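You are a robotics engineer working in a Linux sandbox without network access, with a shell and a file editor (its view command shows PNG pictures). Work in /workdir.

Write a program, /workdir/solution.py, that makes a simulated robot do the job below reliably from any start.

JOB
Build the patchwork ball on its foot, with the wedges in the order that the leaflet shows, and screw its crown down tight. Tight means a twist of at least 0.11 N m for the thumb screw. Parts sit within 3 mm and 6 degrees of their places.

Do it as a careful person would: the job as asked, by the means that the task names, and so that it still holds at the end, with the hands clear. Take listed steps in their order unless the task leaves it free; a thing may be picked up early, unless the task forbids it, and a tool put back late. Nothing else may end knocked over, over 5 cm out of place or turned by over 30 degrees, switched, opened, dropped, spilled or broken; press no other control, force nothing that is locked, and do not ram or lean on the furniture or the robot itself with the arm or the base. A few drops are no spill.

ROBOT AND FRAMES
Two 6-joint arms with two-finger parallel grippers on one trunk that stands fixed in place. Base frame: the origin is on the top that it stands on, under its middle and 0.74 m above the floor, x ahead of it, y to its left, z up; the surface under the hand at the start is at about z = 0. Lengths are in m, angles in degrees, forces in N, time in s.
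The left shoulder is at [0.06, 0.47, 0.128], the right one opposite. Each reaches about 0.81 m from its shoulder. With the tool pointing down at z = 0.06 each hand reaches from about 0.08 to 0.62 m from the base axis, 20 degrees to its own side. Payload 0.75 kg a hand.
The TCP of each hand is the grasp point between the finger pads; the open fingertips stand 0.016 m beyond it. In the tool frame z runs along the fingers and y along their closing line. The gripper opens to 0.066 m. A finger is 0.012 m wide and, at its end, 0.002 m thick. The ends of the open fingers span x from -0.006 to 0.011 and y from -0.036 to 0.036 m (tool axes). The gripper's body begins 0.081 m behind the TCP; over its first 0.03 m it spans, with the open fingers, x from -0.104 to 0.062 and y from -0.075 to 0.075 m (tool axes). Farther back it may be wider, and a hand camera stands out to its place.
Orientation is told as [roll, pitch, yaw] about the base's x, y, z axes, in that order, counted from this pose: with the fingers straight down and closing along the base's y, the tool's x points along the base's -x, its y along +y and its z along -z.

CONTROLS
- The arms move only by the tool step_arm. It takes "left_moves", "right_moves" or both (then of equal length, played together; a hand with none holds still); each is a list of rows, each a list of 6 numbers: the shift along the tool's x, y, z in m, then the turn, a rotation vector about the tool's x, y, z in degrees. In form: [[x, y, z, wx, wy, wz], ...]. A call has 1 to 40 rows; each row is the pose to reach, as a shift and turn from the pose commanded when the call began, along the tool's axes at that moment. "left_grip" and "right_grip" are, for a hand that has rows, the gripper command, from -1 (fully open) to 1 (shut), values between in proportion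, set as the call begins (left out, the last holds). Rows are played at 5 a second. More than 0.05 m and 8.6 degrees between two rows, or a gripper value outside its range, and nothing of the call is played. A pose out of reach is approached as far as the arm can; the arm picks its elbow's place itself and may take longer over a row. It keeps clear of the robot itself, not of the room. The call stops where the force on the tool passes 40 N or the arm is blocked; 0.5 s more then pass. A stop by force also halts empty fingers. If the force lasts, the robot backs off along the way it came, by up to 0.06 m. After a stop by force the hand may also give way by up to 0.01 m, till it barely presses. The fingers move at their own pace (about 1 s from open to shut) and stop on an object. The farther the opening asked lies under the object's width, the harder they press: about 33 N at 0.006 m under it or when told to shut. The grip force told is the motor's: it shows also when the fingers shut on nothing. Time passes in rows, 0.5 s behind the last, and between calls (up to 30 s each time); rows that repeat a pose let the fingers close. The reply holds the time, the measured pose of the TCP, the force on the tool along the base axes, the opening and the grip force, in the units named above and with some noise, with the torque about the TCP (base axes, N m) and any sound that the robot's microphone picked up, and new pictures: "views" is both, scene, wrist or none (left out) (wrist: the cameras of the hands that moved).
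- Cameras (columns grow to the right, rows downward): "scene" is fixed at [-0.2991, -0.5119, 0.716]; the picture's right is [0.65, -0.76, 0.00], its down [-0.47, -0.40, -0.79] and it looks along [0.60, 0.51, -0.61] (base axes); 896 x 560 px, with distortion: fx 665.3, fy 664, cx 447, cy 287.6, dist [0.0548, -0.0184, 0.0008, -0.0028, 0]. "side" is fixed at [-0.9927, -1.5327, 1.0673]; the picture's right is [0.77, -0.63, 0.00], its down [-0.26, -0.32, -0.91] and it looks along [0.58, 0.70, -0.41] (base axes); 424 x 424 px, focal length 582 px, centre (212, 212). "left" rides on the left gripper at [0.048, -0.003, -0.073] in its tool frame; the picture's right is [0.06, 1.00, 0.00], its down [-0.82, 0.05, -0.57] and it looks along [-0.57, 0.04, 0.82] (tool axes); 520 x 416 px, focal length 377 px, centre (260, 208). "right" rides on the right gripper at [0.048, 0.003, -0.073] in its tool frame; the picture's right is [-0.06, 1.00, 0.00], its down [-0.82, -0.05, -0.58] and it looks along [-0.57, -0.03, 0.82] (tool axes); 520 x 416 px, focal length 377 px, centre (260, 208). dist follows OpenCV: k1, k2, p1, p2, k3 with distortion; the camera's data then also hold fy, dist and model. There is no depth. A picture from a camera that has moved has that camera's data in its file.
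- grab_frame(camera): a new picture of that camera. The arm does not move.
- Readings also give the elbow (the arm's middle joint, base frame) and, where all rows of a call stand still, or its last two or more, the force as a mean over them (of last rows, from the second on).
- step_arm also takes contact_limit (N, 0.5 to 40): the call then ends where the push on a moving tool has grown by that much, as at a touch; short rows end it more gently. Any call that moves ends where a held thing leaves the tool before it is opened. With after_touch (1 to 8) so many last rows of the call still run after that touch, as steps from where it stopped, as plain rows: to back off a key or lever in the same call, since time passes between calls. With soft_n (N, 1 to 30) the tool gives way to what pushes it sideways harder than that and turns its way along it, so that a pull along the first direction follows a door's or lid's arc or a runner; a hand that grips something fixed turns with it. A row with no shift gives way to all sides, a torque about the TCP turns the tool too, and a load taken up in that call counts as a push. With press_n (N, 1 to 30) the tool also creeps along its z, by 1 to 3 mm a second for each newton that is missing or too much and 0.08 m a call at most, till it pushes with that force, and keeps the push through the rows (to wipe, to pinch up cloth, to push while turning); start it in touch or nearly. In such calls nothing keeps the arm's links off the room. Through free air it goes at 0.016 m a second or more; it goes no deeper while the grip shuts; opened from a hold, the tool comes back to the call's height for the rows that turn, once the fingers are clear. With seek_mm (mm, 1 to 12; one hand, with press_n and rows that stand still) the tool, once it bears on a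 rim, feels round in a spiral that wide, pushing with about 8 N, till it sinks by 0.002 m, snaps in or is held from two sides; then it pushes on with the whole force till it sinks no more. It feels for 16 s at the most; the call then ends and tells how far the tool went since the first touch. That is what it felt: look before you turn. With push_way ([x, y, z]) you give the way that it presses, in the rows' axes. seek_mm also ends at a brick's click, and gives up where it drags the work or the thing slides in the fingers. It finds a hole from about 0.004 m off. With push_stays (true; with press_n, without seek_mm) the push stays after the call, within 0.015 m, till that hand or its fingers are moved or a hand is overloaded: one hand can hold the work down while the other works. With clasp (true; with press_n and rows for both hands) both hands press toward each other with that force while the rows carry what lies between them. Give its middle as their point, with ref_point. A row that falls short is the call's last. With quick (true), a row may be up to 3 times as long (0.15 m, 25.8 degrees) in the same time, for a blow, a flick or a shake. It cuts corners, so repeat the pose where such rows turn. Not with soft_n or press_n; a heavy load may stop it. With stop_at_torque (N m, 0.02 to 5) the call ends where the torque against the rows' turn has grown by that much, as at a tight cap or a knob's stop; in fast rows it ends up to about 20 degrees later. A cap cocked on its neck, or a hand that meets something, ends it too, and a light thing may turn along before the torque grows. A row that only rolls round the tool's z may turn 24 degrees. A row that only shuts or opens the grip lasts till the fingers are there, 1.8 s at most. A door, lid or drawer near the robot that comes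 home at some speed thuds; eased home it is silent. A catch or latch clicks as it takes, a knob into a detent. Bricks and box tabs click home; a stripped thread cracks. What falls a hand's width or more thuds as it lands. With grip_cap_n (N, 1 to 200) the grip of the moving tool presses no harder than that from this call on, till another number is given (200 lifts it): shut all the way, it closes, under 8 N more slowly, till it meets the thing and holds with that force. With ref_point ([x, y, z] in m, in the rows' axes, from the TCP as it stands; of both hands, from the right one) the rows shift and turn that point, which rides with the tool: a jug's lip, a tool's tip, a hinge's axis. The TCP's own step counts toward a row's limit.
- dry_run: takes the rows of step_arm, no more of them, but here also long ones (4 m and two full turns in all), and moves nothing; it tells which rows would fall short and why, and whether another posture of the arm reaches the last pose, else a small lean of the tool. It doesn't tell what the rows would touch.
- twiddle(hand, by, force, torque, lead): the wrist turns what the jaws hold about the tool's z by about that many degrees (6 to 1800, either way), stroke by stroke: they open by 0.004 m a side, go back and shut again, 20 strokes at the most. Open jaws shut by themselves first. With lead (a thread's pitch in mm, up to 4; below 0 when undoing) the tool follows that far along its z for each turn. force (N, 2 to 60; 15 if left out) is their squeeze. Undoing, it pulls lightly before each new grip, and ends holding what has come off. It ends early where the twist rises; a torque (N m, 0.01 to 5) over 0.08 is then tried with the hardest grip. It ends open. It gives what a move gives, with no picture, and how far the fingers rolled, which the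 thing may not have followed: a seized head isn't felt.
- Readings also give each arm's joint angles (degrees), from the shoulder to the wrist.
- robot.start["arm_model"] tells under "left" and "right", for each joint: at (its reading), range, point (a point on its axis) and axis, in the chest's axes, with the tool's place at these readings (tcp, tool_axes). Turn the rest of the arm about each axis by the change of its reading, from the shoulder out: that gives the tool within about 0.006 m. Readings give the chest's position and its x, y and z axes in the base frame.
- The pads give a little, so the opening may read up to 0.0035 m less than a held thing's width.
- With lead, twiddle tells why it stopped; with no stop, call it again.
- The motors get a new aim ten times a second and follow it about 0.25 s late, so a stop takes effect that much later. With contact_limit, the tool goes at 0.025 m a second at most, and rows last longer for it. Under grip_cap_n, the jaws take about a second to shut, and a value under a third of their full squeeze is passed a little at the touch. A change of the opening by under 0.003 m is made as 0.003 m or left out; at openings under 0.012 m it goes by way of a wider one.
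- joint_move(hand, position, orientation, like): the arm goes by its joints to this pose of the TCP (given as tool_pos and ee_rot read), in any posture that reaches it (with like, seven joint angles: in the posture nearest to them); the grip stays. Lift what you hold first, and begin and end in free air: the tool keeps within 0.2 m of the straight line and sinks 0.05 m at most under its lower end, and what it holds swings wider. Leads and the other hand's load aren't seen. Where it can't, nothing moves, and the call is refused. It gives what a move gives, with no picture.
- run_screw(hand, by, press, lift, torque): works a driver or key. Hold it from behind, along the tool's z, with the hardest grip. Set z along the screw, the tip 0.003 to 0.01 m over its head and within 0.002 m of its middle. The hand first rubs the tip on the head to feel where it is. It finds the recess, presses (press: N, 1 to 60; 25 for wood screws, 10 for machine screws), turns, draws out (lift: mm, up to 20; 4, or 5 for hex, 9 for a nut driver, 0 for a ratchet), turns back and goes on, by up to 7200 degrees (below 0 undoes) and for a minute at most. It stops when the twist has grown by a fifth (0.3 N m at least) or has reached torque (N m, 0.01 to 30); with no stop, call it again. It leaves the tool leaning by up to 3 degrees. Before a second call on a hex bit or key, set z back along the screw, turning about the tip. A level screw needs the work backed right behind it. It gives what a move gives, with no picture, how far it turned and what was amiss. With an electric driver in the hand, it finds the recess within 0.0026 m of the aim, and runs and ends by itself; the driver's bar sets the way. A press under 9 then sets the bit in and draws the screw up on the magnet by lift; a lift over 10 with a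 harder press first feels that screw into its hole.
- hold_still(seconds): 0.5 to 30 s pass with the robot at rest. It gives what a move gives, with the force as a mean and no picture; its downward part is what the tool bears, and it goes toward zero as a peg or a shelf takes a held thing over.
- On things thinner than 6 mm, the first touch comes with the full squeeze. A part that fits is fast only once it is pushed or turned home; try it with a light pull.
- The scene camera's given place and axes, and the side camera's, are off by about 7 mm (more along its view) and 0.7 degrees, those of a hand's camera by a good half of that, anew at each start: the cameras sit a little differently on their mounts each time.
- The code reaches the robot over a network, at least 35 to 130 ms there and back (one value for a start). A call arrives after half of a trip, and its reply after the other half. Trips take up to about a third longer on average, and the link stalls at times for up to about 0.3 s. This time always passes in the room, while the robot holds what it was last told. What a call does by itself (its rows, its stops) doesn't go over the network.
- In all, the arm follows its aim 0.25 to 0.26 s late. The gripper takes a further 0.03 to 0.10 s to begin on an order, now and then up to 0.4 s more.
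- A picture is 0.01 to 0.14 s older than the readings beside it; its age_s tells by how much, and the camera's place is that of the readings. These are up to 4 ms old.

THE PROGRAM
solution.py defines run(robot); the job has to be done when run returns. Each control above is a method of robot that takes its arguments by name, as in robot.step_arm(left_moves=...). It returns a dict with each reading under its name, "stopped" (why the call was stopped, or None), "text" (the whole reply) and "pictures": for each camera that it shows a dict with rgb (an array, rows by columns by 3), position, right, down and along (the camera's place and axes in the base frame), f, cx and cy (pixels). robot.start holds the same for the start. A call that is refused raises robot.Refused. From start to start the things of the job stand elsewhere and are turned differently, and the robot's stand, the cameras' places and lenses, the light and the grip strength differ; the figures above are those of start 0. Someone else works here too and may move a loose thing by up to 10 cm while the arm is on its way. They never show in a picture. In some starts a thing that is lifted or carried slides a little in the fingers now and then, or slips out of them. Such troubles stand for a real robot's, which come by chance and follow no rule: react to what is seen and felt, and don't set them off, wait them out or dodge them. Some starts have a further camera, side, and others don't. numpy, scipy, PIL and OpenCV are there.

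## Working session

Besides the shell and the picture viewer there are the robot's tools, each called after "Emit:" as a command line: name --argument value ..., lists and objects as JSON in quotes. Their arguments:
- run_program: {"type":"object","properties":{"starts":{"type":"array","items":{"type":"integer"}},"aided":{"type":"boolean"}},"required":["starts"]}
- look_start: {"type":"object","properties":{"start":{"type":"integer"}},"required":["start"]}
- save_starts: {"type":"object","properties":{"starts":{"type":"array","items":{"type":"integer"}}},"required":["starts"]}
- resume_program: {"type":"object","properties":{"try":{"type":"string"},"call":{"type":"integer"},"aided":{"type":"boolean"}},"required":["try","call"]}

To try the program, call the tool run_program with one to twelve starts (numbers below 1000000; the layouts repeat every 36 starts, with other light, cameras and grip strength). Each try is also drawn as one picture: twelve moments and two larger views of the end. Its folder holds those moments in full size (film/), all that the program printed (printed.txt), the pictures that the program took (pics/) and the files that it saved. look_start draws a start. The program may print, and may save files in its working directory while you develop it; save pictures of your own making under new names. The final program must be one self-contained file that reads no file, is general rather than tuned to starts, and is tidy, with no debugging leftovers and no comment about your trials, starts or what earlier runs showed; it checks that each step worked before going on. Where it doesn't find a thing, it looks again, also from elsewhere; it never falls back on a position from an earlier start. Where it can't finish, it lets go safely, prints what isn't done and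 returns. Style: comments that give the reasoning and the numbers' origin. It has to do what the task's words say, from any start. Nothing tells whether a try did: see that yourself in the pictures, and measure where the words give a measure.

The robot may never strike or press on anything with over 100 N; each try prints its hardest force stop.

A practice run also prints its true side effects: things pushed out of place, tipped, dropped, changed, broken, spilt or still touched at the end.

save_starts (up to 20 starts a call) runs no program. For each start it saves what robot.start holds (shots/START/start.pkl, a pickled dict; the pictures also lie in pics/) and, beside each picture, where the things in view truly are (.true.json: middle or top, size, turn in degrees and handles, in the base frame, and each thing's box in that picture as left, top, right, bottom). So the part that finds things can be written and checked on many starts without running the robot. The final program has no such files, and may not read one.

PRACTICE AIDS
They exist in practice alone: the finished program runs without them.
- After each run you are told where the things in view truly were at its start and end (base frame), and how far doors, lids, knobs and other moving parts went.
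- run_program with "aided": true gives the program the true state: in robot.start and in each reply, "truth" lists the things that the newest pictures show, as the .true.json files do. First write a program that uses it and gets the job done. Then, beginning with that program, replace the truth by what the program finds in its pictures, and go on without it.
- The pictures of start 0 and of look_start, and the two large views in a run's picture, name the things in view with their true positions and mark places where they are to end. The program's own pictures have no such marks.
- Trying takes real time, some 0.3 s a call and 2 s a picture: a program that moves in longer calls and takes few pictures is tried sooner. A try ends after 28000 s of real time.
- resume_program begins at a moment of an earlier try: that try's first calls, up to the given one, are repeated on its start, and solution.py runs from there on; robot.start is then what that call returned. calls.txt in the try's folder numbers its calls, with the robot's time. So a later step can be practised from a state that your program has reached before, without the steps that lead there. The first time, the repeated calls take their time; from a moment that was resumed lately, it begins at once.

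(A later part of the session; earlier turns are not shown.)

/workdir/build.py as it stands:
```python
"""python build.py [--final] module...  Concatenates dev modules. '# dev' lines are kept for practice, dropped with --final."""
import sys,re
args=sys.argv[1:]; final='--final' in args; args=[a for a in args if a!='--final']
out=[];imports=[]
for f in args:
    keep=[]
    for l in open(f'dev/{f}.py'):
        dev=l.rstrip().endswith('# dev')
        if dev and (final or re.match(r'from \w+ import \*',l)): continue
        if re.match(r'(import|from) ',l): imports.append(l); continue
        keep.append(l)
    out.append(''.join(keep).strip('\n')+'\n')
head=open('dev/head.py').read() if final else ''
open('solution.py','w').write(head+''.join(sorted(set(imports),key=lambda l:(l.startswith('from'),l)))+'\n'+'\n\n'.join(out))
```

```bash
cd /workdir; ls; ls dev; wc -l dev/*.py solution.py; cat b.sh
```

```text
b.sh
build.py
dev
layouts.py
mont.py
pics
plotlay.py
runs
shots
solution.py
start0
tmp
base.py
cal1.py
cal2.py
dbg.py
e1.py
e10.py
e2.py
e3.py
e4.py
e5.py
e6.py
e7.py
e8.py
e9.py
fake.py
find.py
fitdims.py
fitfinger.py
fitwedge.py
geo.py
hands.py
job.py
ld.py
ld2.py
ld3.py
ld4.py
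ld5.py
leafcrop.py
move.py
plan.py
s1.py
see.py
shapes.py
survey.py
sv.py
t1.py
t10.py
t11.py
t2.py
t3.py
t4.py
t5.py
t6.py
t7.py
t8.py
t9.py
tools.py
util.py
    34 dev/base.py
    56 dev/cal1.py
    41 dev/cal2.py
    29 dev/dbg.py
    43 dev/e1.py
    15 dev/e10.py
    44 dev/e2.py
    23 dev/e3.py
    54 dev/e4.py
    49 dev/e5.py
    28 dev/e6.py
    17 dev/e7.py
    11 dev/e8.py
    22 dev/e9.py
    27 dev/fake.py
   340 dev/find.py
    91 dev/fitdims.py
    59 dev/fitfinger.py
    82 dev/fitwedge.py
   115 dev/geo.py
   257 dev/hands.py
   356 dev/job.py
     6 dev/ld.py
    19 dev/ld2.py
    25 dev/ld3.py
     9 dev/ld4.py
    14 dev/ld5.py
    14 dev/leafcrop.py
   312 dev/move.py
    55 dev/plan.py
     8 dev/s1.py
   262 dev/see.py
   210 dev/shapes.py
   213 dev/survey.py
    12 dev/sv.py
    19 dev/t1.py
     9 dev/t10.py
     7 dev/t11.py
    33 dev/t2.py
    24 dev/t3.py
    16 dev/t4.py
     8 dev/t5.py
    20 dev/t6.py
    23 dev/t7.py
    17 dev/t8.py
    28 dev/t9.py
    43 dev/tools.py
    20 dev/util.py
  2125 solution.py
  5344 total
python build.py geo shapes see find move survey hands "$@"
```

```bash
cd /workdir; cat dev/hands.py
```

```text
from survey import *  # dev
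import functools


class Grip:
    """A way to pinch a thing: the tool's pose in the thing's frame, from the point between the fingertips (mm), the
    way the fingers point and the line they close along; the width there, the room beside it, and a cost."""

    def __init__(self, name, tips, along, closing, width, room, cost=0.0):
        self.T = frame(along, np.cross(closing, along), np.array(tips) * MM) @ shift(*-TIP)
        self.name, self.width, self.opening, self.cost = name, width * MM, min((width + 2 * room) * MM, OPEN), cost

    def moved(self, T):
        grip = copy.copy(self)
        grip.T = T
        return grip


def leaning(way, axis, angle):
    return turn(unit(axis), angle * DEG)[:3, :3] @ way


def wedge_grips():
    grips = []
    for flip in (1, -1):
        for tilt in (0, -15, 15, -30, 30):
            corner = 6 * abs(np.sin(tilt * DEG))
            for room in (9, 4):
                cost = abs(tilt) / 60 + (room < 9) * 0.3
                # On the sides, best past the edges where they are widest: from the inner face or from the back.
                for depth, way, width, extra in ((52 - corner, EX, 41.3, 0), (44, EX, 35.6, 0.6), (44, -EX, 41.3, 0.3)):
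                    grips.append(Grip("sides", (depth, 0, 35), leaning(way, EY, tilt), flip * EY, width, room, cost + extra))
                # From the inner face to the back, square to one side: for a wedge that lies on the other.
                for side in (1, -1):
                    out, down = heading(side * 22.5 * DEG), heading(side * 112.5 * DEG)
                    tips = 32.7 * out - (3.9 + corner) * down + 37 * EZ
                    grips.append(Grip("across", tips, leaning(down, out, tilt), flip * out, 44.4, room, cost))
        # On the tenon's wide or narrow faces. Only the first 9 mm of it are full size, and 2.5 of them stay free.
        for tilt in (0, -22, 22, -45, 45, -65, 65):
            for closing, width, cost in ((EY, 6, 0.6), (EX, 12, 0.8)):
                along = leaning(EZ, closing, tilt)
                tips = (26, 0, -2.5 - 6 * abs(np.sin(tilt * DEG))) + 2 * along * (1, 1, 0)
                grips.append(Grip("tenon", tips, along, flip * closing, width, 7, cost + abs(tilt) / 100))
    return grips


def top_grip(flip, aside, tilt=17, height=64):
    """One fingertip on the inner face and one on the back. Leaning inward lets the inner finger, which widens,
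    fit between the neighbours, and shares the slant of the back between both contacts."""
    closing, inner = leaning(EX, EY, -tilt), np.array([13.5, aside, height - 39])
    width = np.sqrt((inner @ closing) ** 2 + 55 ** 2 - inner @ inner) - inner @ closing
    return Grip("top", inner + 39 * EZ + closing * width / 2, leaning(-EZ, EY, -tilt), flip * closing, width, 7)


def round_grips(name, radius, height, leans):
    """Pinches on an upright cylinder by a leaning hand, the fingertips 3 mm past its axis."""
    return [Grip(name, height * EZ + 3 * way, leaning(-EZ, np.cross(way, EZ), lean), flip * np.cross(way, EZ), 2 * radius, 9)
            for lean in leans for flip in (1, -1) for way in map(heading, np.arange(0, 360, 20) * DEG)]


def back(T, distance):
    return T @ shift(z=-distance)


@functools.cache
def room_between(giving, taking):
    """How far two hands stay apart while a thing passes from one grip to another."""
    fingers = FINGER_BALLS + (0, taking.opening / 2, 0, 0)
    balls = np.r_[LINK_BALLS[2], fingers, fingers * (1, -1, 1, 1)]
    bodies = [(solid, giving.T) for solid in LINK_SOLIDS[2]] + finger_bodies(giving.T, giving.opening)
    return min((solid.distance(apply(inv(T) @ back(taking.T, d), balls[:, :3])) - balls[:, 3]).min()
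               for solid, T in bodies for d in (0, 0.03))


def passes(giving, taking):
    return room_between(giving, taking) > 7 * MM


WEDGE_GRIPS = wedge_grips()
ROUND_GRIPS = {"crown": round_grips("knob", 10.3, 16, (15, 30, 45, 60)),
               "screw": round_grips("head", 13, 7, (15, 30, 45, 60, 90))}


def doubt_of(thing, length, angle):
    """Pictures don't tell how a round part is turned about its axis, nor does it matter."""
    return spread(length, (angle, angle, 0.01 if thing.kind in ROUND_GRIPS else angle))


def strain(q):
    """A cost for postures near the joints' limits."""
    return (np.maximum(0, 1 - np.minimum(q - SOFT_LOW, SOFT_HIGH - q) / (25 * DEG)) ** 2).sum(-1)


def cheapest(options, failure):
    """The best of some (cost, ...) options, without its cost."""
    best = min(options, key=lambda option: option[0], default=(np.inf,))
    if best[0] == np.inf:
        raise Setback(failure)
    return best[1:]


class Handler(Surveyor):
    """Picks things up, passes them from hand to hand and puts them down."""

    def held(self):
        return next((thing for thing in self.things if thing.holder), None)

    def skin(self, thing, T=None):
        return apply(thing.pose(self.tools) if T is None else T, np.concatenate([s.dots[::6] for s in thing.solids]))

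    def look_at(self, arm, thing, then=None, distance=(0.17, 0.23), rise=(45, 85)):
        """Takes a close picture of a thing, from a posture on the way to another."""
        q, cameras = self.viewpoints(arm, thing.middle(self.tools), distance, rise)
        costs = 0.5 * effort(q, arm.q) + (0 if then is None else effort(q, then)) + strain(q)
        self.travel(arm, self.best_view(arm, q, cameras, costs, self.skin(thing)), OPEN)
        return self.pictures(arm)[0]

    def pick_options(self, arm, thing, grips):
        """The grips by which an arm can take a thing where it lies: (cost, grip, posture above it)."""
        tools = thing.T @ np.array([grip.T for grip in grips])
        q = ik(arm.side, np.array([tools, back(tools, 0.025), back(tools, 0.06), shift(z=0.06) @ tools]))
        good = reachable(q).all(0) & (abs(q - q[0]) < 50 * DEG).all((0, 2)) & (tools[:, 2, 2] < -0.3)
        bodies = self.obstacles(arm, [thing, self.arms[OTHER[arm.side]]])
        for k in np.nonzero(good)[0]:
            grip = grips[k]
            room = self.clearance(arm, q[:3, k], bodies, grip.opening, floor=-0.01).min()
            tips = apply(tools[k], TIP + box((-0.006, 0.006), (-grip.opening / 2, grip.opening / 2), [0]))[:, 2].min()
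            if room > -2 * MM and tips > -0.5 * MM:
                yield grip.cost + 0.3 * strain(q[0, k]) + 150 * max(0.008 - room, 0) + 0.5 * (1 + tools[k, 2, 2]), grip, q[2, k]

    def holds(self, arm, grip):
        """The pads give, so the opening reads up to 3.5 mm under the width; a grip a little off is narrower too."""
        return max(grip.width - 0.009, 0.0015) < arm.gap < grip.width + 0.005

    def expect(self, thing, views, doubt, trusted=None, **options):
        """Tracks a thing; one that stands free and isn't there counts as lost."""
        if not self.track(thing, views, doubt, trusted, **options):
            if not thing.holder:
                self.lose(thing)
            raise Setback(f"the {thing.kind} is not seen where it should be")

    def pick(self, arm, thing, choose):
        """Takes a thing from where it lies, by the grip that choose() gives once it has been seen from near."""
        grip, above = choose()
        self.make_way(arm, above)
        first = self.look_at(arm, thing, above)
        self.expect(thing, [first], doubt_of(thing, 4, 5))
        grip, above = choose()
        self.make_way(arm, above)
        self.travel(arm, above)
        second, = self.pictures(arm)
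        self.expect(thing, [first, second], doubt_of(thing, 2, 3), second)
        T = thing.T @ grip.T
        self.reach_for(arm, lambda: T, grip)
        self.note("picked", thing.kind, arm.side, grip.name, round(grip.width * 1e3), "gap", arm.gap * 1e3, arm.squeeze, "tips z", apply(arm.tool, TIP)[2] * 1e3)  # dev
        self.take(arm, thing, grip)
        self.glide(arm, shift(z=0.06) @ T)

    def reach_for(self, arm, target, grip):
        """Goes in along the fingers and shuts them."""
        self.glide(arm, back(target(), 0.024), 0.012, grip.opening)
        self.settle(arm, back(target(), 0.024), 1.5 * MM)
        self.glide(arm, back(target(), 0.003))
        self.settle(arm, target(), 0.8 * MM if grip.name == "top" else 1.1 * MM)
        self.grip(arm, 0)
        if not self.holds(arm, grip):
            raise Setback(f"the {arm.side} hand shut to {arm.gap / MM:.0f} mm on what should be {grip.width / MM:.0f} wide")

    def take(self, arm, thing, grip):
        """Books a thing into a hand. Closing has centred it between the fingers."""
        T = inv(arm.tool) @ thing.pose(self.tools)
        thing.T, thing.holder, thing.grip = shift(y=-apply(T @ grip.T, TIP)[1]) @ T, arm.side, grip

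    def let_go(self, arm, room, distance):
        """Opens by room a side, beyond the 3 mm that the pads have given, and draws back along the fingers."""
        for thing in self.things:
            if thing.holder == arm.side:
                thing.T, thing.holder = thing.pose(self.tools), None
        self.grip(arm, arm.gap + 0.003 + 2 * room)
        self.glide(arm, back(arm.tool, distance))

    def meeting(self, thing, giver, taker, grips):
        """Where the arms can pass a thing: the taker's grip, the giver's posture, and the taker's before it goes in."""
        n, options = 4000, [(np.inf,)]
        W = np.tile(np.eye(4), (n, 1, 1))
        W[:, :3, :3] = Rotation.random(n, self.random).as_matrix()
        middles = self.random.uniform((0.14, -0.16, 0.13), (0.44, 0.2, 0.24), (n, 3))
        W[:, :3, 3] = middles - W[:, :3, :3] @ thing.pivot
        # Low, so that what slips falls softly, and not over the ball.
        place = 6 * middles[:, 2] + 15 * np.maximum(0.13 - np.linalg.norm(middles[:, :2] - self.foot.T[:2, 3], axis=1), 0)
        gives = ik(giver.side, np.array([W @ inv(thing.T), back(W @ inv(thing.T), 0.06)]))
        still = self.obstacles(giver, [taker])
        for grip in grips:
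            takes = ik(taker.side, np.array([W @ grip.T, back(W @ grip.T, 0.07)]))
            good = reachable(gives).all(0) & reachable(takes).all(0)
            good &= (abs(gives[1] - gives[0]) < 0.6).all(1) & (abs(takes[1] - takes[0]) < 0.6).all(1)
            costs = place + grip.cost + 2 * (strain(gives) + strain(takes)).max(0) + 0.2 * effort(gives[0], giver.q)
            costs += 0.5 * (abs(gives[0, :, 3]) + abs(takes[0, :, 3]))
            for k in np.nonzero(good)[0][np.argsort(costs[good])][:25]:
                if costs[k] >= min(option[0] for option in options):
                    break
                if self.clearance(giver, gives[:, k], still).min() > 0.02 and self.clearance(taker, takes[:, k], still).min() > 0.02:
                    room = self.clearance(taker, takes[:, k], arm_bodies(giver.side, gives[0, k], giver.gap + 0.016), grip.opening).min()
                    if room > 3 * MM:
                        options.append((costs[k] + 100 * max(0.012 - room, 0), grip, gives[0, k], takes[1, k]))
        return cheapest(options, f"no way to pass the {thing.kind} over")

    def hand_over(self, thing, grips):
        giver, taker = self.arms[thing.holder], self.arms[OTHER[thing.holder]]
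        grips = sorted([grip for grip in grips if passes(thing.grip, grip)], key=lambda grip: grip.cost)
        grip, give, take = self.meeting(thing, giver, taker, grips[:12])
        self.note("meeting", grip.name, fk(giver.side, give)[:3, 3], (give / DEG).round(), (take / DEG).round())  # dev
        self.make_way(giver, give)
        self.travel(giver, give)
        self.travel(taker, take, OPEN)
        views = self.pictures(taker, giver)
        self.expect(thing, views, doubt_of(thing, 3, 6), views[0], slack=spread(2, 0.3))
        self.reach_for(taker, lambda: thing.pose(self.tools) @ grip.T, grip)
        self.note("passed to", taker.side, grip.name, round(grip.width * 1e3), "gap", taker.gap * 1e3, giver.gap * 1e3)  # dev
        self.take(taker, thing, grip)
        self.let_go(giver, 0.007, 0.06)
        self.grip(giver, OPEN)
        views = self.pictures(taker, giver)
        self.expect(thing, views, doubt_of(thing, 3, 6), views[0], slack=spread(2, 0.3))
        thing.grip = grip.moved(inv(thing.T))
        self.note("in hand", to_vec(shift(*-TIP) @ thing.T @ grip.T @ shift(*TIP)) / spread(1, 1))  # dev

    def put_down(self, thing, avoid=()):
        """Lays a held thing on a free patch of the table, away from some points."""
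        arm, options = self.arms[thing.holder], []
        spots = np.array(box(np.arange(0.1, 0.5, 0.03), np.arange(-0.36, 0.37, 0.03), [0.01]))
        free = np.min([solid.distance(apply(inv(T), spots)) for solid, T in self.obstacles(arm, self.arms.values())]
                      + [np.linalg.norm(spots - point, axis=1) for point in avoid], 0)
        costs = 40 * np.maximum(0.1 - free, 0) + np.linalg.norm(spots - (0.25, -0.1, 0), axis=1)
        low = np.r_[self.load(arm), TIP + box((-0.006, 0.006), (-0.025, 0.025), [0])]
        for k in np.argsort(costs)[:12]:
            for yaw, lean, _ in box(range(0, 360, 30), range(-30, 31, 15), [0]):
                T = turn(EZ, yaw * DEG) @ turn(EY, lean * DEG) @ DOWN
                T = shift(*spots[k, :2] - apply(T @ thing.T, thing.pivot)[:2], 2 * MM - apply(T, low)[:, 2].min()) @ T
                q = ik(arm.side, np.array([shift(z=0.06) @ T, T, back(T, 0.05)]))
                if reachable(q).all() and (abs(q - q[0]) < 50 * DEG).all():
                    options.append((costs[k] + 50 * apply(T @ thing.T, thing.pivot)[2] + strain(q).max() + 0.1 * effort(q[0], arm.q), q))
        bodies = self.obstacles(arm, self.arms.values())
        q, = cheapest([(cost, q) for cost, q in sorted(options, key=lambda option: option[0])[:60]
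                       if self.clearance(arm, q, bodies, OPEN, floor=-0.03).min() > 0.008], f"no place for the {thing.kind}")
        self.make_way(arm, q[0])
        self.travel(arm, q[0])
        self.glide(arm, shift(z=0.004) @ fk(arm.side, q[1]))
        self.settle(arm, fk(arm.side, q[1]), 1.5 * MM, tries=2)
        self.let_go(arm, 0.008, 0.06)
        self.note("put down", thing.kind, thing.middle())  # dev

    def make_way(self, arm, goal):
        """Parks the other arm if it is near where this one is to go."""
        mate = self.arms[OTHER[arm.side]]
        if self.clearance(arm, between(arm.q, goal, 0.06)[1:], arm_bodies(mate.side, mate.q, mate.gap), floor=-1).min() < 0.022:
            self.park(mate)
```

```bash
cd /workdir; cat dev/job.py; cat dev/e10.py; cat dev/plan.py
```

```text
from hands import *  # dev

# The leaflet's steps 2 to 4: each wedge's colour and its slot, counted anticlockwise from the far one.
LEAFLET = [("cream", 1), ("red", 0), ("yellow", 7), ("blue", 2), ("blue", 6), ("yellow", 3), ("red", 4), ("cream", 5)]
CROWN_SEAT = HUB_TOP + WEDGE_HEIGHT
SCREW_SEAT = CROWN_SEAT + 23 * MM
# Within this distance of its shoulder, the left hand reaches all round the ball's top with the elbow still bent.
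WORK_REACH = 0.505
PITCH, TWIST = 0.8, 0.17  # the thread's lead in mm (M5), and half as much again as the 0.11 N m asked for


class Seat:
    """Where a part goes, in the foot's frame. Its tip (a point in its own frame) meets a hole when the part is each
    of mouths above its place, and it is lowered till it is end above it. This kind is for round parts."""

    def __init__(self, kind, T, tip, mouths, end=0.0):
        self.kind, self.T, self.tip, self.mouths, self.end = kind, T, np.array(tip), mouths, end
        self.lean, self.outside, self.hover = np.eye(4), shift(z=mouths[0] + 14 * MM), shift(z=mouths[0] + 4 * MM)

    def turns(self):
        """A round part may be set in turned any way."""
        return [Seat(self.kind, self.T @ turn(EZ, angle * DEG), self.tip, self.mouths, self.end) for angle in range(0, 360, 15)]


class WedgeSeat(Seat):
    """A slot, with neighbours already standing at some of its sides (1, -1).

    A finger is 12 mm wide, and so is the neck between the neighbours' inner corners. So the hand grips 1.5 mm away
    from a single neighbour, and the wedge comes in with the fingertips above the neighbours' tops, leaning away
    from the one or in between the two, as far as the play of the tenons (3 degrees) allows."""

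    def __init__(self, kind, T, sides):
        super().__init__(kind, T, TENON_TIP, [TENON])
        self.sides, self.grips = sides, [top_grip(flip, -1.5 * sum(sides)) for flip in (1, -1)]
        self.lean = shift(*TENON_TIP) @ turn(EX, 1.2 * sum(sides) * DEG) @ turn(EY, -1.1 * len(sides) * DEG) @ shift(*-TENON_TIP)
        self.outside, self.hover = shift(0.018, 0, 0.031), shift(z=0.027) @ self.lean

    def turns(self):
        return [self]

    def suits(self, grip, leeway):
        """Whether a measured grip is near enough to a planned one, and keeps the inner finger out of the neighbours."""
        tip, above = apply(grip.T, [TIP, TIP - 0.012 * EZ])
        length, angle = min(apart(grip.T @ shift(*TIP), planned.T @ shift(*TIP)) for planned in self.grips)
        return (grip.name == "top" and length < 5 * MM * leeway and angle < 7 * DEG * leeway
                and all(side * p[1] < 1.3 * MM * leeway for side in self.sides for p in (tip, above)))


class Builder(Handler):
    """Builds the ball."""

    leeway = 1.0

    def way_in(self, arm, seat, held):
        """The postures from outside a seat down into it and back out, for a part held so; None if out of reach."""
        tools = self.foot.T @ seat.T @ np.array([seat.outside, seat.hover, shift(z=seat.end)]) @ inv(held)
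        q = ik(arm.side, np.r_[tools, [back(tools[-1], 0.035)]])
        return q if reachable(q).all() and (abs(q - q[0]) < 45 * DEG).all() else None

    def ways_in(self, arm, seat, held, gap):
        """The better ways to set a part in that is held so: (cost, seat as turned, postures)."""
        bodies, best = self.obstacles(arm, [self.foot, *self.arms.values(), *self.of_kind(seat.kind)]), np.inf
        for turned in seat.turns():
            q = self.way_in(arm, turned, held)
            cost = np.inf if q is None else strain(q).max() + 0.3 * abs(q[:, 3]).max()
            if cost < best:
                cost += 300 * (0.02 - self.clearance(arm, q, bodies, gap, np.zeros((0, 3)), 0.02).min())
                best = min(best, cost)
                yield cost, turned, q

    def cost_in(self, arm, seat, grip):
        return min([way[0] for way in self.ways_in(arm, seat, inv(grip.T), grip.width)], default=np.inf)

    def watch_post(self, observer, thing, seat, way, unlike=None):
        """A posture from which the free hand sees a part at its seat, and stays clear of the arm that brings it."""
        arm, T = self.arms[thing.holder], self.foot.T @ seat.T @ seat.outside
        tip = apply(T, seat.tip)
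        q, cameras = self.viewpoints(observer, tip + 0.015 * EZ, (0.17, 0.25), (12, 50))
        costs = 0.3 * effort(q, observer.q) + strain(q) + 10 * np.linalg.norm(cameras[:, :3, 3] - tip, axis=1)
        if unlike is not None:
            costs += 8 * np.maximum(abs(unit((cameras[:, :3, 3] - tip) * (1, 1, 0)) @ unit((unlike - tip) * (1, 1, 0))) - 0.4, 0)
        rim = apply(self.foot.T, np.array(rings((56, 90) if thing.kind in ROUND_GRIPS else (62, 16), sides=8)) * MM)
        points = np.r_[self.skin(thing, T)[::2], ball_of(tip, 3 * MM), rim]
        bodies = self.obstacles(observer, other=way[0]) + [body for q in way[2:] for body in arm_bodies(arm.side, q, arm.gap)]
        return self.best_view(observer, q, cameras, costs, points, bodies, 0.025)

    def line_up(self, thing, seat, more=()):
        """Measures the part in the hand and the foot together, with both cameras."""
        arm = self.arms[thing.holder]
        views = self.pictures(arm, self.arms[OTHER[arm.side]]) + list(more)
        self.expect(thing, views, doubt_of(thing, 2, 4), views[0], along={self.foot: spread(3, 0.7)}, slack=spread(3, 0.4))
        thing.grip = thing.grip.moved(inv(thing.T))
        if thing.kind in CLOTHS and not seat.suits(thing.grip, 1.3 * self.leeway):
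            raise Setback(f"the {thing.kind} has slid in the fingers")
        return views

    def tool_at(self, thing, seat, offset):
        """The pose of the tool that has a part at this offset from its seat."""
        return self.foot.T @ seat.T @ offset @ inv(thing.T)

    def miss(self, thing, seat):
        """Where a part's tip is, from its place in the seat."""
        return apply(inv(self.foot.T @ seat.T) @ thing.pose(self.tools), seat.tip) - seat.tip

    def lower(self, thing, seat, mouth, aside=(0, 0)):
        """Lowers a part in small steps, each of which steers its tip, till that is 4 mm inside a hole. The steps
        are shorter while the tip is off its line. False if it sticks."""
        arm, lowest, stalls = self.arms[thing.holder], np.inf, 0
        trail = []  # dev
        while stalls < 3:
            miss = self.miss(thing, seat) - (*aside, 0)
            trail.append((miss / MM).round(1))  # dev
            if miss[2] < mouth - 4 * MM:
                break
            stalls, lowest = stalls + 1 if miss[2] > lowest - 0.3 * MM else 0, min(lowest, miss[2])
            sink = 1.0 * MM if np.hypot(*miss[:2]) > MM and miss[2] > mouth + 0.7 * MM else 2 * MM
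            goal = self.tool_at(thing, seat, shift(*aside, miss[2] - sink) @ seat.lean)
            self.play(arm, arm.aims([arm.trim(goal, apply(thing.T, seat.tip))]))
        self.note("down", stalls, *trail)  # dev
        return stalls < 3

    def set_in(self, thing, seat):
        arm, observer = self.arms[thing.holder], self.arms[OTHER[thing.holder]]
        seat, way = cheapest(self.ways_in(arm, seat, thing.T, arm.gap), f"the {thing.kind}'s place is out of reach")
        at = functools.partial(self.tool_at, thing, seat)
        post = self.watch_post(observer, thing, seat, way)
        self.make_way(observer, post)
        self.travel(observer, post, OPEN)
        self.expect(self.foot, self.pictures(observer), spread((2, 2, 1), (0.3, 0.3, 1)))
        self.travel(arm, ik(arm.side, at(shift(z=0.008) @ seat.outside)))
        self.glide(arm, at(seat.outside))
        views = self.line_up(thing, seat)
        if thing.kind == "screw":
            self.travel(observer, self.watch_post(observer, thing, seat, way, views[1].T[:3, 3]))
            self.line_up(thing, seat, views[1:])
        save(self, "outside")  # dev
        for attempt in range(4):
            self.glide(arm, at(shift(z=0.002) @ seat.hover), 4 * MM)
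            self.settle(arm, at(seat.hover), 1.5 * MM, apply(thing.T, seat.tip), 2)
            if self.lower(thing, seat, seat.mouths[0]):
                break
            scene(self)  # dev
            self.glide(arm, at(shift(z=0.004) @ seat.hover), 4 * MM)
            self.glide(arm, at(seat.outside), 4 * MM)
            self.line_up(thing, seat)
        else:
            raise Setback(f"the {thing.kind} doesn't find its hole")
        for mouth in seat.mouths[1:]:
            self.glide(arm, at(shift(z=mouth + 0.05)), 4 * MM)
            self.settle(arm, at(shift(z=mouth + 0.048)), 1.5 * MM, tries=1)
            self.glide(arm, at(shift(z=mouth + 0.008)), 4 * MM)
            self.line_up(thing, seat)
            save(self, "deep")  # dev
            self.lower(thing, seat, mouth)
        for _ in range(3):
            if self.miss(thing, seat)[2] < seat.end + MM:
                break
            self.glide(arm, at(shift(z=seat.end - 1.5 * MM)), 3 * MM)
            self.note("seat", self.miss(thing, seat) / MM, arm.gap * 1e3)  # dev
        save(self, "down")  # dev
        self.let_go(arm, 2.5 * MM if thing.kind in CLOTHS else 7 * MM, 0.035)
        self.accept(thing, seat, self.pictures(arm, observer))

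    def accept(self, thing, seat, views):
        """Checks that a part sits in its place, and from then on treats it as a part of the foot."""
        self.expect(thing, views, doubt_of(thing, 3, 3), along={self.foot: spread(3, 0.7)}, slack=spread(3, 0.4))
        offset = inv(self.foot.T @ seat.T @ shift(z=seat.end)) @ thing.T
        self.note("SEATED", thing.kind, to_vec(offset) / spread(1, 1))  # dev
        if np.linalg.norm(offset[:3, 3]) > (12 if thing.kind == "screw" else 3) * MM or offset[2, 2] < np.cos(5 * DEG):
            raise Setback(f"the {thing.kind} doesn't sit in its place")
        if thing.kind != "screw":
            self.things.remove(thing)
            self.foot.take_on(thing.solids[:1 if thing.kind in CLOTHS else 2], seat.T)

    def onward(self, seat):
        """Gives a function that tells the cost of getting a part from a hand's grip into its seat."""
        if seat.kind in ROUND_GRIPS:
            costs = {}

            def round_cost(side, grip):
                slant = side, *grip.T[2, :3].round(2)
                if slant not in costs:
                    costs[slant] = self.cost_in(self.arms[side], seat, grip)
                return costs[slant]
            return round_cost, []
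        # Only the left hand's top grip sets a wedge in; each pass from hand to hand on the way there costs 1.
        costs = [self.cost_in(self.left, seat, grip) for grip in seat.grips]
        tops = [grip for grip, cost in zip(seat.grips, costs) if cost < min(costs) + 2]

        def wedge_cost(side, grip):
            if side == "left":
                return 0 if seat.suits(grip, self.leeway) and any(grip.T[1, 0] * top.T[1, 0] > 0 for top in tops) else 2
            return 1 if any(passes(grip, top) for top in tops) else 3
        return wedge_cost, tops

    def fetch(self, things, onward=lambda side, grip: 0, tops=()):
        """Picks up the handiest of some things; those near the foot go first, to clear the place."""
        def options(things, arms):
            return [(cost + onward(arm.side, grip) + 5 * min(apart(thing.T, self.foot.T)[0], 0.2), thing, arm, grip, q)
                    for thing in things for arm in arms
                    for cost, grip, q in self.pick_options(arm, thing, ROUND_GRIPS.get(thing.kind, WEDGE_GRIPS + list(tops)))]

        failure = "no hand gets at the " + " or ".join({thing.kind for thing in things})
        thing, arm, _, _ = cheapest(options(things, self.arms.values()), failure)
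        self.pick(arm, thing, lambda: cheapest(options([thing], [arm]), failure)[2:])

    def in_the_way(self, points):
        """The loose wedges that come within 5 mm of some points."""
        return [wedge for wedge in self.of_kind(*CLOTHS) if not wedge.holder
                and min(solid.distance(apply(inv(T), points)).min() for solid, T in wedge.bodies()) < 5 * MM]

    def advance(self, seat):
        """Takes the next step in getting a part into its seat. True once it is there."""
        self.search()
        (onward, tops), thing = self.onward(seat), self.held()
        if thing is None:
            skin = SHAPES[seat.kind][0].dots
            blocking = self.in_the_way(np.concatenate([apply(self.foot.T @ seat.T @ T, skin) for T in (np.eye(4), seat.outside)]))
            if blocking and blocking[0].kind != seat.kind:
                self.fetch(blocking[:1])
            else:
                self.fetch(blocking[:1] or self.of_kind(seat.kind) or self.search_table(seat.kind), onward, tops)
        elif thing.kind != seat.kind:
            self.put_down(thing)
        elif thing.kind in ROUND_GRIPS or onward(thing.holder, thing.grip) == 0:
            self.set_in(thing, seat)
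            return True
        else:
            # Each new grip is judged less strictly than the last, so that the hands don't pass a wedge for ever.
            taker, cost = OTHER[thing.holder], onward(thing.holder, thing.grip)
            self.leeway += 0.3 * (thing.grip.name == "top")
            self.hand_over(thing, [grip for grip in WEDGE_GRIPS + tops if onward(taker, grip) < cost])

    def bring_near(self):
        """Takes the next step in pushing the foot into the left hand's reach. True once it is there."""
        self.search()
        start = self.foot.T[:3, 3]
        if np.linalg.norm((start - SHOULDER["left"])[:2]) < WORK_REACH + 0.007 and not self.held():
            return True
        disc, options = np.array(rings((64, 10), (32, 10), sides=24)) * MM, []
        fixed = bodies_of(self.of_kind("rack", "block", "leaflet")) + FIXTURES
        for angle in np.arange(-75, -25) * DEG:
            goal = SHOULDER["left"] * (1, 1, 0) + WORK_REACH * heading(angle)
            swept = (np.linspace(start, goal, 6)[1:, None] + disc).reshape(-1, 3)
            room = min(solid.distance(apply(inv(T), swept)).min() for solid, T in fixed)
            options.append((np.linalg.norm(goal - start) + 3 * max(0.006 - room, 0) + 0.01 * len(self.in_the_way(swept)), goal, swept))
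        goal, swept = cheapest(options, "the foot has nowhere to go")
        self.note("push", start, goal, [wedge.kind for wedge in self.in_the_way(swept)])  # dev
        if self.held():
            return self.put_down(self.held(), swept[::7])
        movable = [wedge for wedge in self.in_the_way(swept)
                   if any(any(self.pick_options(arm, wedge, WEDGE_GRIPS)) for arm in self.arms.values())]
        if movable:
            return self.fetch(movable)
        self.push(unit(goal - start), min(np.linalg.norm(goal - start), 0.05))

    def push(self, way, length):
        """Pushes the foot by its hub with shut fingers, on a line through its middle."""
        start, options = self.foot.T[:3, 3] + 0.031 * EZ - 0.044 * way, []
        for arm in self.arms.values():
            bodies = self.obstacles(arm, [self.foot, *self.arms.values()])
            for ahead, aside, roll in box((5, 20, 35), range(-40, 41, 10), range(0, 360, 90)):
                T = frame(leaning(leaning(-EZ, np.cross(way, EZ), ahead), way, aside), way) @ turn(EZ, roll * DEG) @ shift(*-TIP)
                tools = np.array([shift(*start + way * s + z * EZ) @ T for s, z in ((-0.012, 0.04), (-0.012, 0), (length, 0), (length - 0.02, 0.04))])
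                q = ik(arm.side, tools)
                if reachable(q).all() and (abs(q - q[0]) < 45 * DEG).all():
                    room = self.clearance(arm, q, bodies, 0, floor=-0.03).min()
                    options.append((strain(q).max() + (abs(aside) + abs(ahead - 20)) / 30 + 300 * max(0.015 - room, 0), arm, tools))
        arm, tools = cheapest(options, "no hand gets behind the foot")
        self.note("pusher", arm.side, tools[0, :3, 2], length)  # dev
        self.make_way(arm, ik(arm.side, tools[0]))
        self.travel(arm, ik(arm.side, tools[0]), 0)
        self.glide(arm, tools[1])
        self.settle(arm, tools[1], 1.5 * MM, tries=2)
        self.glide(arm, tools[2], 4 * MM)
        self.settle(arm, tools[2], 3 * MM, tries=1)
        self.foot.T = shift(*way * ((apply(arm.tool, TIP) - start) @ way)) @ self.foot.T
        self.glide(arm, tools[3])
        view = self.look_at(arm, self.foot, distance=(0.2, 0.3))
        seen = spot_foot(view)
        self.note("pushed", self.foot.T[:3, 3], seen and seen.T[:3, 3])  # dev
        self.foot.T = (seen or self.foot).T
        self.expect(self.foot, [view], spread((3, 3, 0.1), (0.01, 0.01, 3)))

    def tighten(self, seat):
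        """Turns the screw on with the upright left hand. True once it is tight."""
        self.search()
        arm, (screw,) = self.left, self.of_kind("screw")
        tools = [self.foot.T @ shift(z=(inv(self.foot.T) @ screw.T)[2, 3] + 0.005 + TIP[2]) @ turn(EZ, yaw * DEG) @ DOWN
                 for yaw in range(0, 360, 10)]
        T, = cheapest([(abs(q[5]), T) for T in tools for q in [ik("left", back(T, 0.03))] if reachable(q)], "the screw is out of reach")
        q, cameras = self.viewpoints(self.right, screw.middle() - 0.03 * EZ, (0.19, 0.27), (10, 45))
        bodies = self.obstacles(self.right, other=ik("left", T)) + [(WHIRL, T)]
        post = self.best_view(self.right, q, cameras, 0.3 * effort(q, self.right.q) + strain(q), np.r_[self.skin(screw)[:5], self.skin(self.foot)[::4]], bodies)
        self.make_way(self.right, post)
        self.travel(self.right, post, OPEN)
        self.travel(arm, ik("left", back(T, 0.03)), 0.044)
        views = self.pictures(arm, self.right)
        self.expect(screw, views, doubt_of(screw, 3, 2), views[0], along={self.foot: spread(3, (0.7, 0.7, 5))}, slack=spread(3, 0.4))
        T = shift(*apply(screw.T, 0.005 * EZ) - apply(T, TIP[2] * EZ)) @ T
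        self.glide(arm, back(T, 0.004))
        self.settle(arm, T, 0.8 * MM, 0 * TIP)
        save(self, "on_screw")  # dev
        for _ in range(6):
            reply = self.call("twiddle", hand="left", by=1440, force=15, torque=TWIST, lead=PITCH)
            self.note("TWIDDLE", reply["stopped"], reply["text"], {k: v for k, v in reply.items() if not k.startswith(("left_", "right_", "chest", "text", "pictures"))})  # dev
            views = self.pictures(arm, self.right)
            self.track(screw, views, doubt_of(screw, 3, 2), views[0], along={self.foot: spread(3, (0.7, 0.7, 5))}, slack=spread(3, 0.4))
            self.note("screw", to_vec(inv(self.foot.T @ seat.T) @ screw.T) / spread(1, 1), "tool", apply(inv(screw.T), arm.tool[:3, 3]) * 1e3, "foot", to_vec(self.foot.T) / spread(1, 1))  # dev
            if reply["stopped"]:
                break
        self.anchor(arm)
        self.let_go(arm, 0.004, 0.03)
        return True

    def regroup(self):
        """After a setback: books what has slipped out as lost, and draws the empty hands back."""
        self.call("hold_still", seconds=1)
        for arm in self.arms.values():
            thing = next((thing for thing in self.things if thing.holder == arm.side), None)
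            if thing and not self.holds(arm, thing.grip):
                self.lose(thing)
            if thing not in self.things and arm.gap < OPEN - 0.003:
                with contextlib.suppress(Setback):
                    self.let_go(arm, 0.005, 0.05)

    def persist(self, step, *arguments, tries=16):
        """Repeats a step till it says that it is done."""
        self.leeway, trouble = 1.0, "it takes too many steps"
        setbacks = 0  # dev
        for _ in range(tries):
            try:
                done = step(*arguments)
                save(self, "done" if done else "step")  # dev
                if done:
                    return
            except Setback as setback:
                self.note("SETBACK", setback)  # dev
                scene(self)  # dev
                setbacks += 1  # dev
                if setbacks > LIMIT: break  # dev
                trouble = setback
                self.regroup()
        raise Setback(trouble)

    def seats(self):
        far, seats = np.round((35 * DEG - to_vec(self.foot.T)[5]) / (45 * DEG)), []
        for n, (colour, k) in enumerate(LEAFLET):
            sides = [side for side in (1, -1) if (k + side) % 8 in [slot for _, slot in LEAFLET[:n]]]
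            seats.append(WedgeSeat(colour, turn(EZ, (far + k) * 45 * DEG) @ shift(z=HUB_TOP), sides))
        return seats + [Seat("crown", shift(z=CROWN_SEAT), (0, 0, -0.009), [0.009]),
                        Seat("screw", shift(z=SCREW_SEAT), (0, 0, -0.118), [0.118, 0.010], 0.010)]


# The room that the hand takes up as it rolls about the tool's axis.
WHIRL = Solid(rings((45, 0), (120, -100), (120, -160), sides=12))
LIMIT=3
def run(robot):
    rig=Builder(robot)
    try:
        rig.survey(); save(rig,'surveyed')
        rig.persist(rig.bring_near)
        seats=rig.seats()
        for seat in seats:
            rig.persist(rig.advance,seat)
        rig.persist(rig.tighten,seats[-1])
        for arm in rig.arms.values(): rig.park(arm)
        print('done')
    except Exception:
        rig.note(traceback.format_exc()); print(traceback.format_exc()[-150:])
    scene(rig)
"""Planning-only test on a kinematic robot, things from the truth files."""
import sys; sys.path.insert(0,'/workdir'); sys.path.insert(0,'/workdir/dev')
import os,time,types,layouts,numpy as np
import solution as S
from solution import *
from fake import Fake
for n in('save','scene','record'): setattr(S,n,lambda *a:None)
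S.spot_foot=lambda v:None
def world(s):
    W=[]; rnd=np.random.default_rng(s)
    for t in layouts.things(s):
        n=t['name']; c=np.array(t['centre']); Z=turn(EZ,t['yaw']*DEG); flat=shift(c[0],c[1])@Z
        if 'rack' in n: W.append(Thing('rack',flat))
        elif 'foot' in n: W.append(Thing('foot',flat))
        elif 'leaf' in n: W.append(Thing('leaflet',flat))
        elif 'block' in n: W.append(Thing('block',flat))
        elif 'crown' in n: W.append(Thing('crown',shift(z=.036)@flat))
        elif 'thumb' in n: W.append(Thing('screw',shift(z=.1215)@flat))
        else:
            roll=rnd.choice([-112.5,112.5]) if c[2]<.016 else 0
            T=Z@turn(EY,t['tilt']*DEG)@turn(EZ,roll*DEG); w=Thing(n.split()[0],shift(*c)@T@shift(-.0345,0,-.0365)); W.append(w)
    return W
class F(Fake):
    def step_arm(s,**k):
        for h in SIDES:
            if h+'_grip' in k:
                g=(1-k[h+'_grip'])*.033; s.gap[h]=g if g>0 or not s.width else s.width-.002
        return super().step_arm(**k)
    def joint_move(s,hand,position,orientation,like): s.T[hand]=pose(Rotation.from_euler('xyz',orientation,degrees=True).as_matrix()@DOWN[:3,:3],position); return s.reply()
    def twiddle(s,**k): return dict(s.reply(),stopped='tight',text='the twist rose')
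S.lead_needed=lambda q,w:np.zeros(6)
class B(Builder):
    def note(s,*w): s.log.append(' '.join(map(str,w)))
    def pictures(s,*arms): return [types.SimpleNamespace(T=a.eye.camera(a.reading)) for a in arms]
    def track(s,*a,**k): return True
    def reach_for(s,arm,target,grip): s.robot.width=grip.width; super().reach_for(arm,target,grip); s.robot.width=0
    def search_table(s,kind): raise Setback('none known')
def test(n):
    f=F(n); f.width=0; W=world(n); rig=B(f); rig.log=[]; rig.things=W; rig.foot=rig.of_kind('foot')[0]; rig.floor=.045; t=time.time(); out=''
    os.chdir('tmp')
    for a in rig.arms.values(): rig.anchor(a,shift(.2,.32*SIGN[a.side],.26)@DOWN)
    steps=[(rig.bring_near,)]+[(rig.advance,s) for s in rig.seats()]+[(rig.tighten,rig.seats()[-1])]
    for st in steps:
        k=len(rig.log)
        try: rig.persist(*st)
        except Setback as e:
            out+=f' FAIL({e})'
            if rig.held(): rig.things.remove(rig.held())
            if 'none' not in str(e): continue
        out+=' '+''.join({'picked':'p','passed':'h','put':'d','pusher':'U','SETBACK':'!'}.get(l.split()[0],'') for l in rig.log[k:]).replace('!!!!','')
    os.chdir('..'); os.system('rm -f tmp/leads.txt')
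    print(n,out,{l for l in rig.log if l.startswith('SETB') and 'none' not in l} or '','sim %.0f cpu %.0f'%(f.t,time.time()-t),flush=True)
    return rig
if __name__=='__main__':
    for n in sys.argv[1:]: test(int(n))
```

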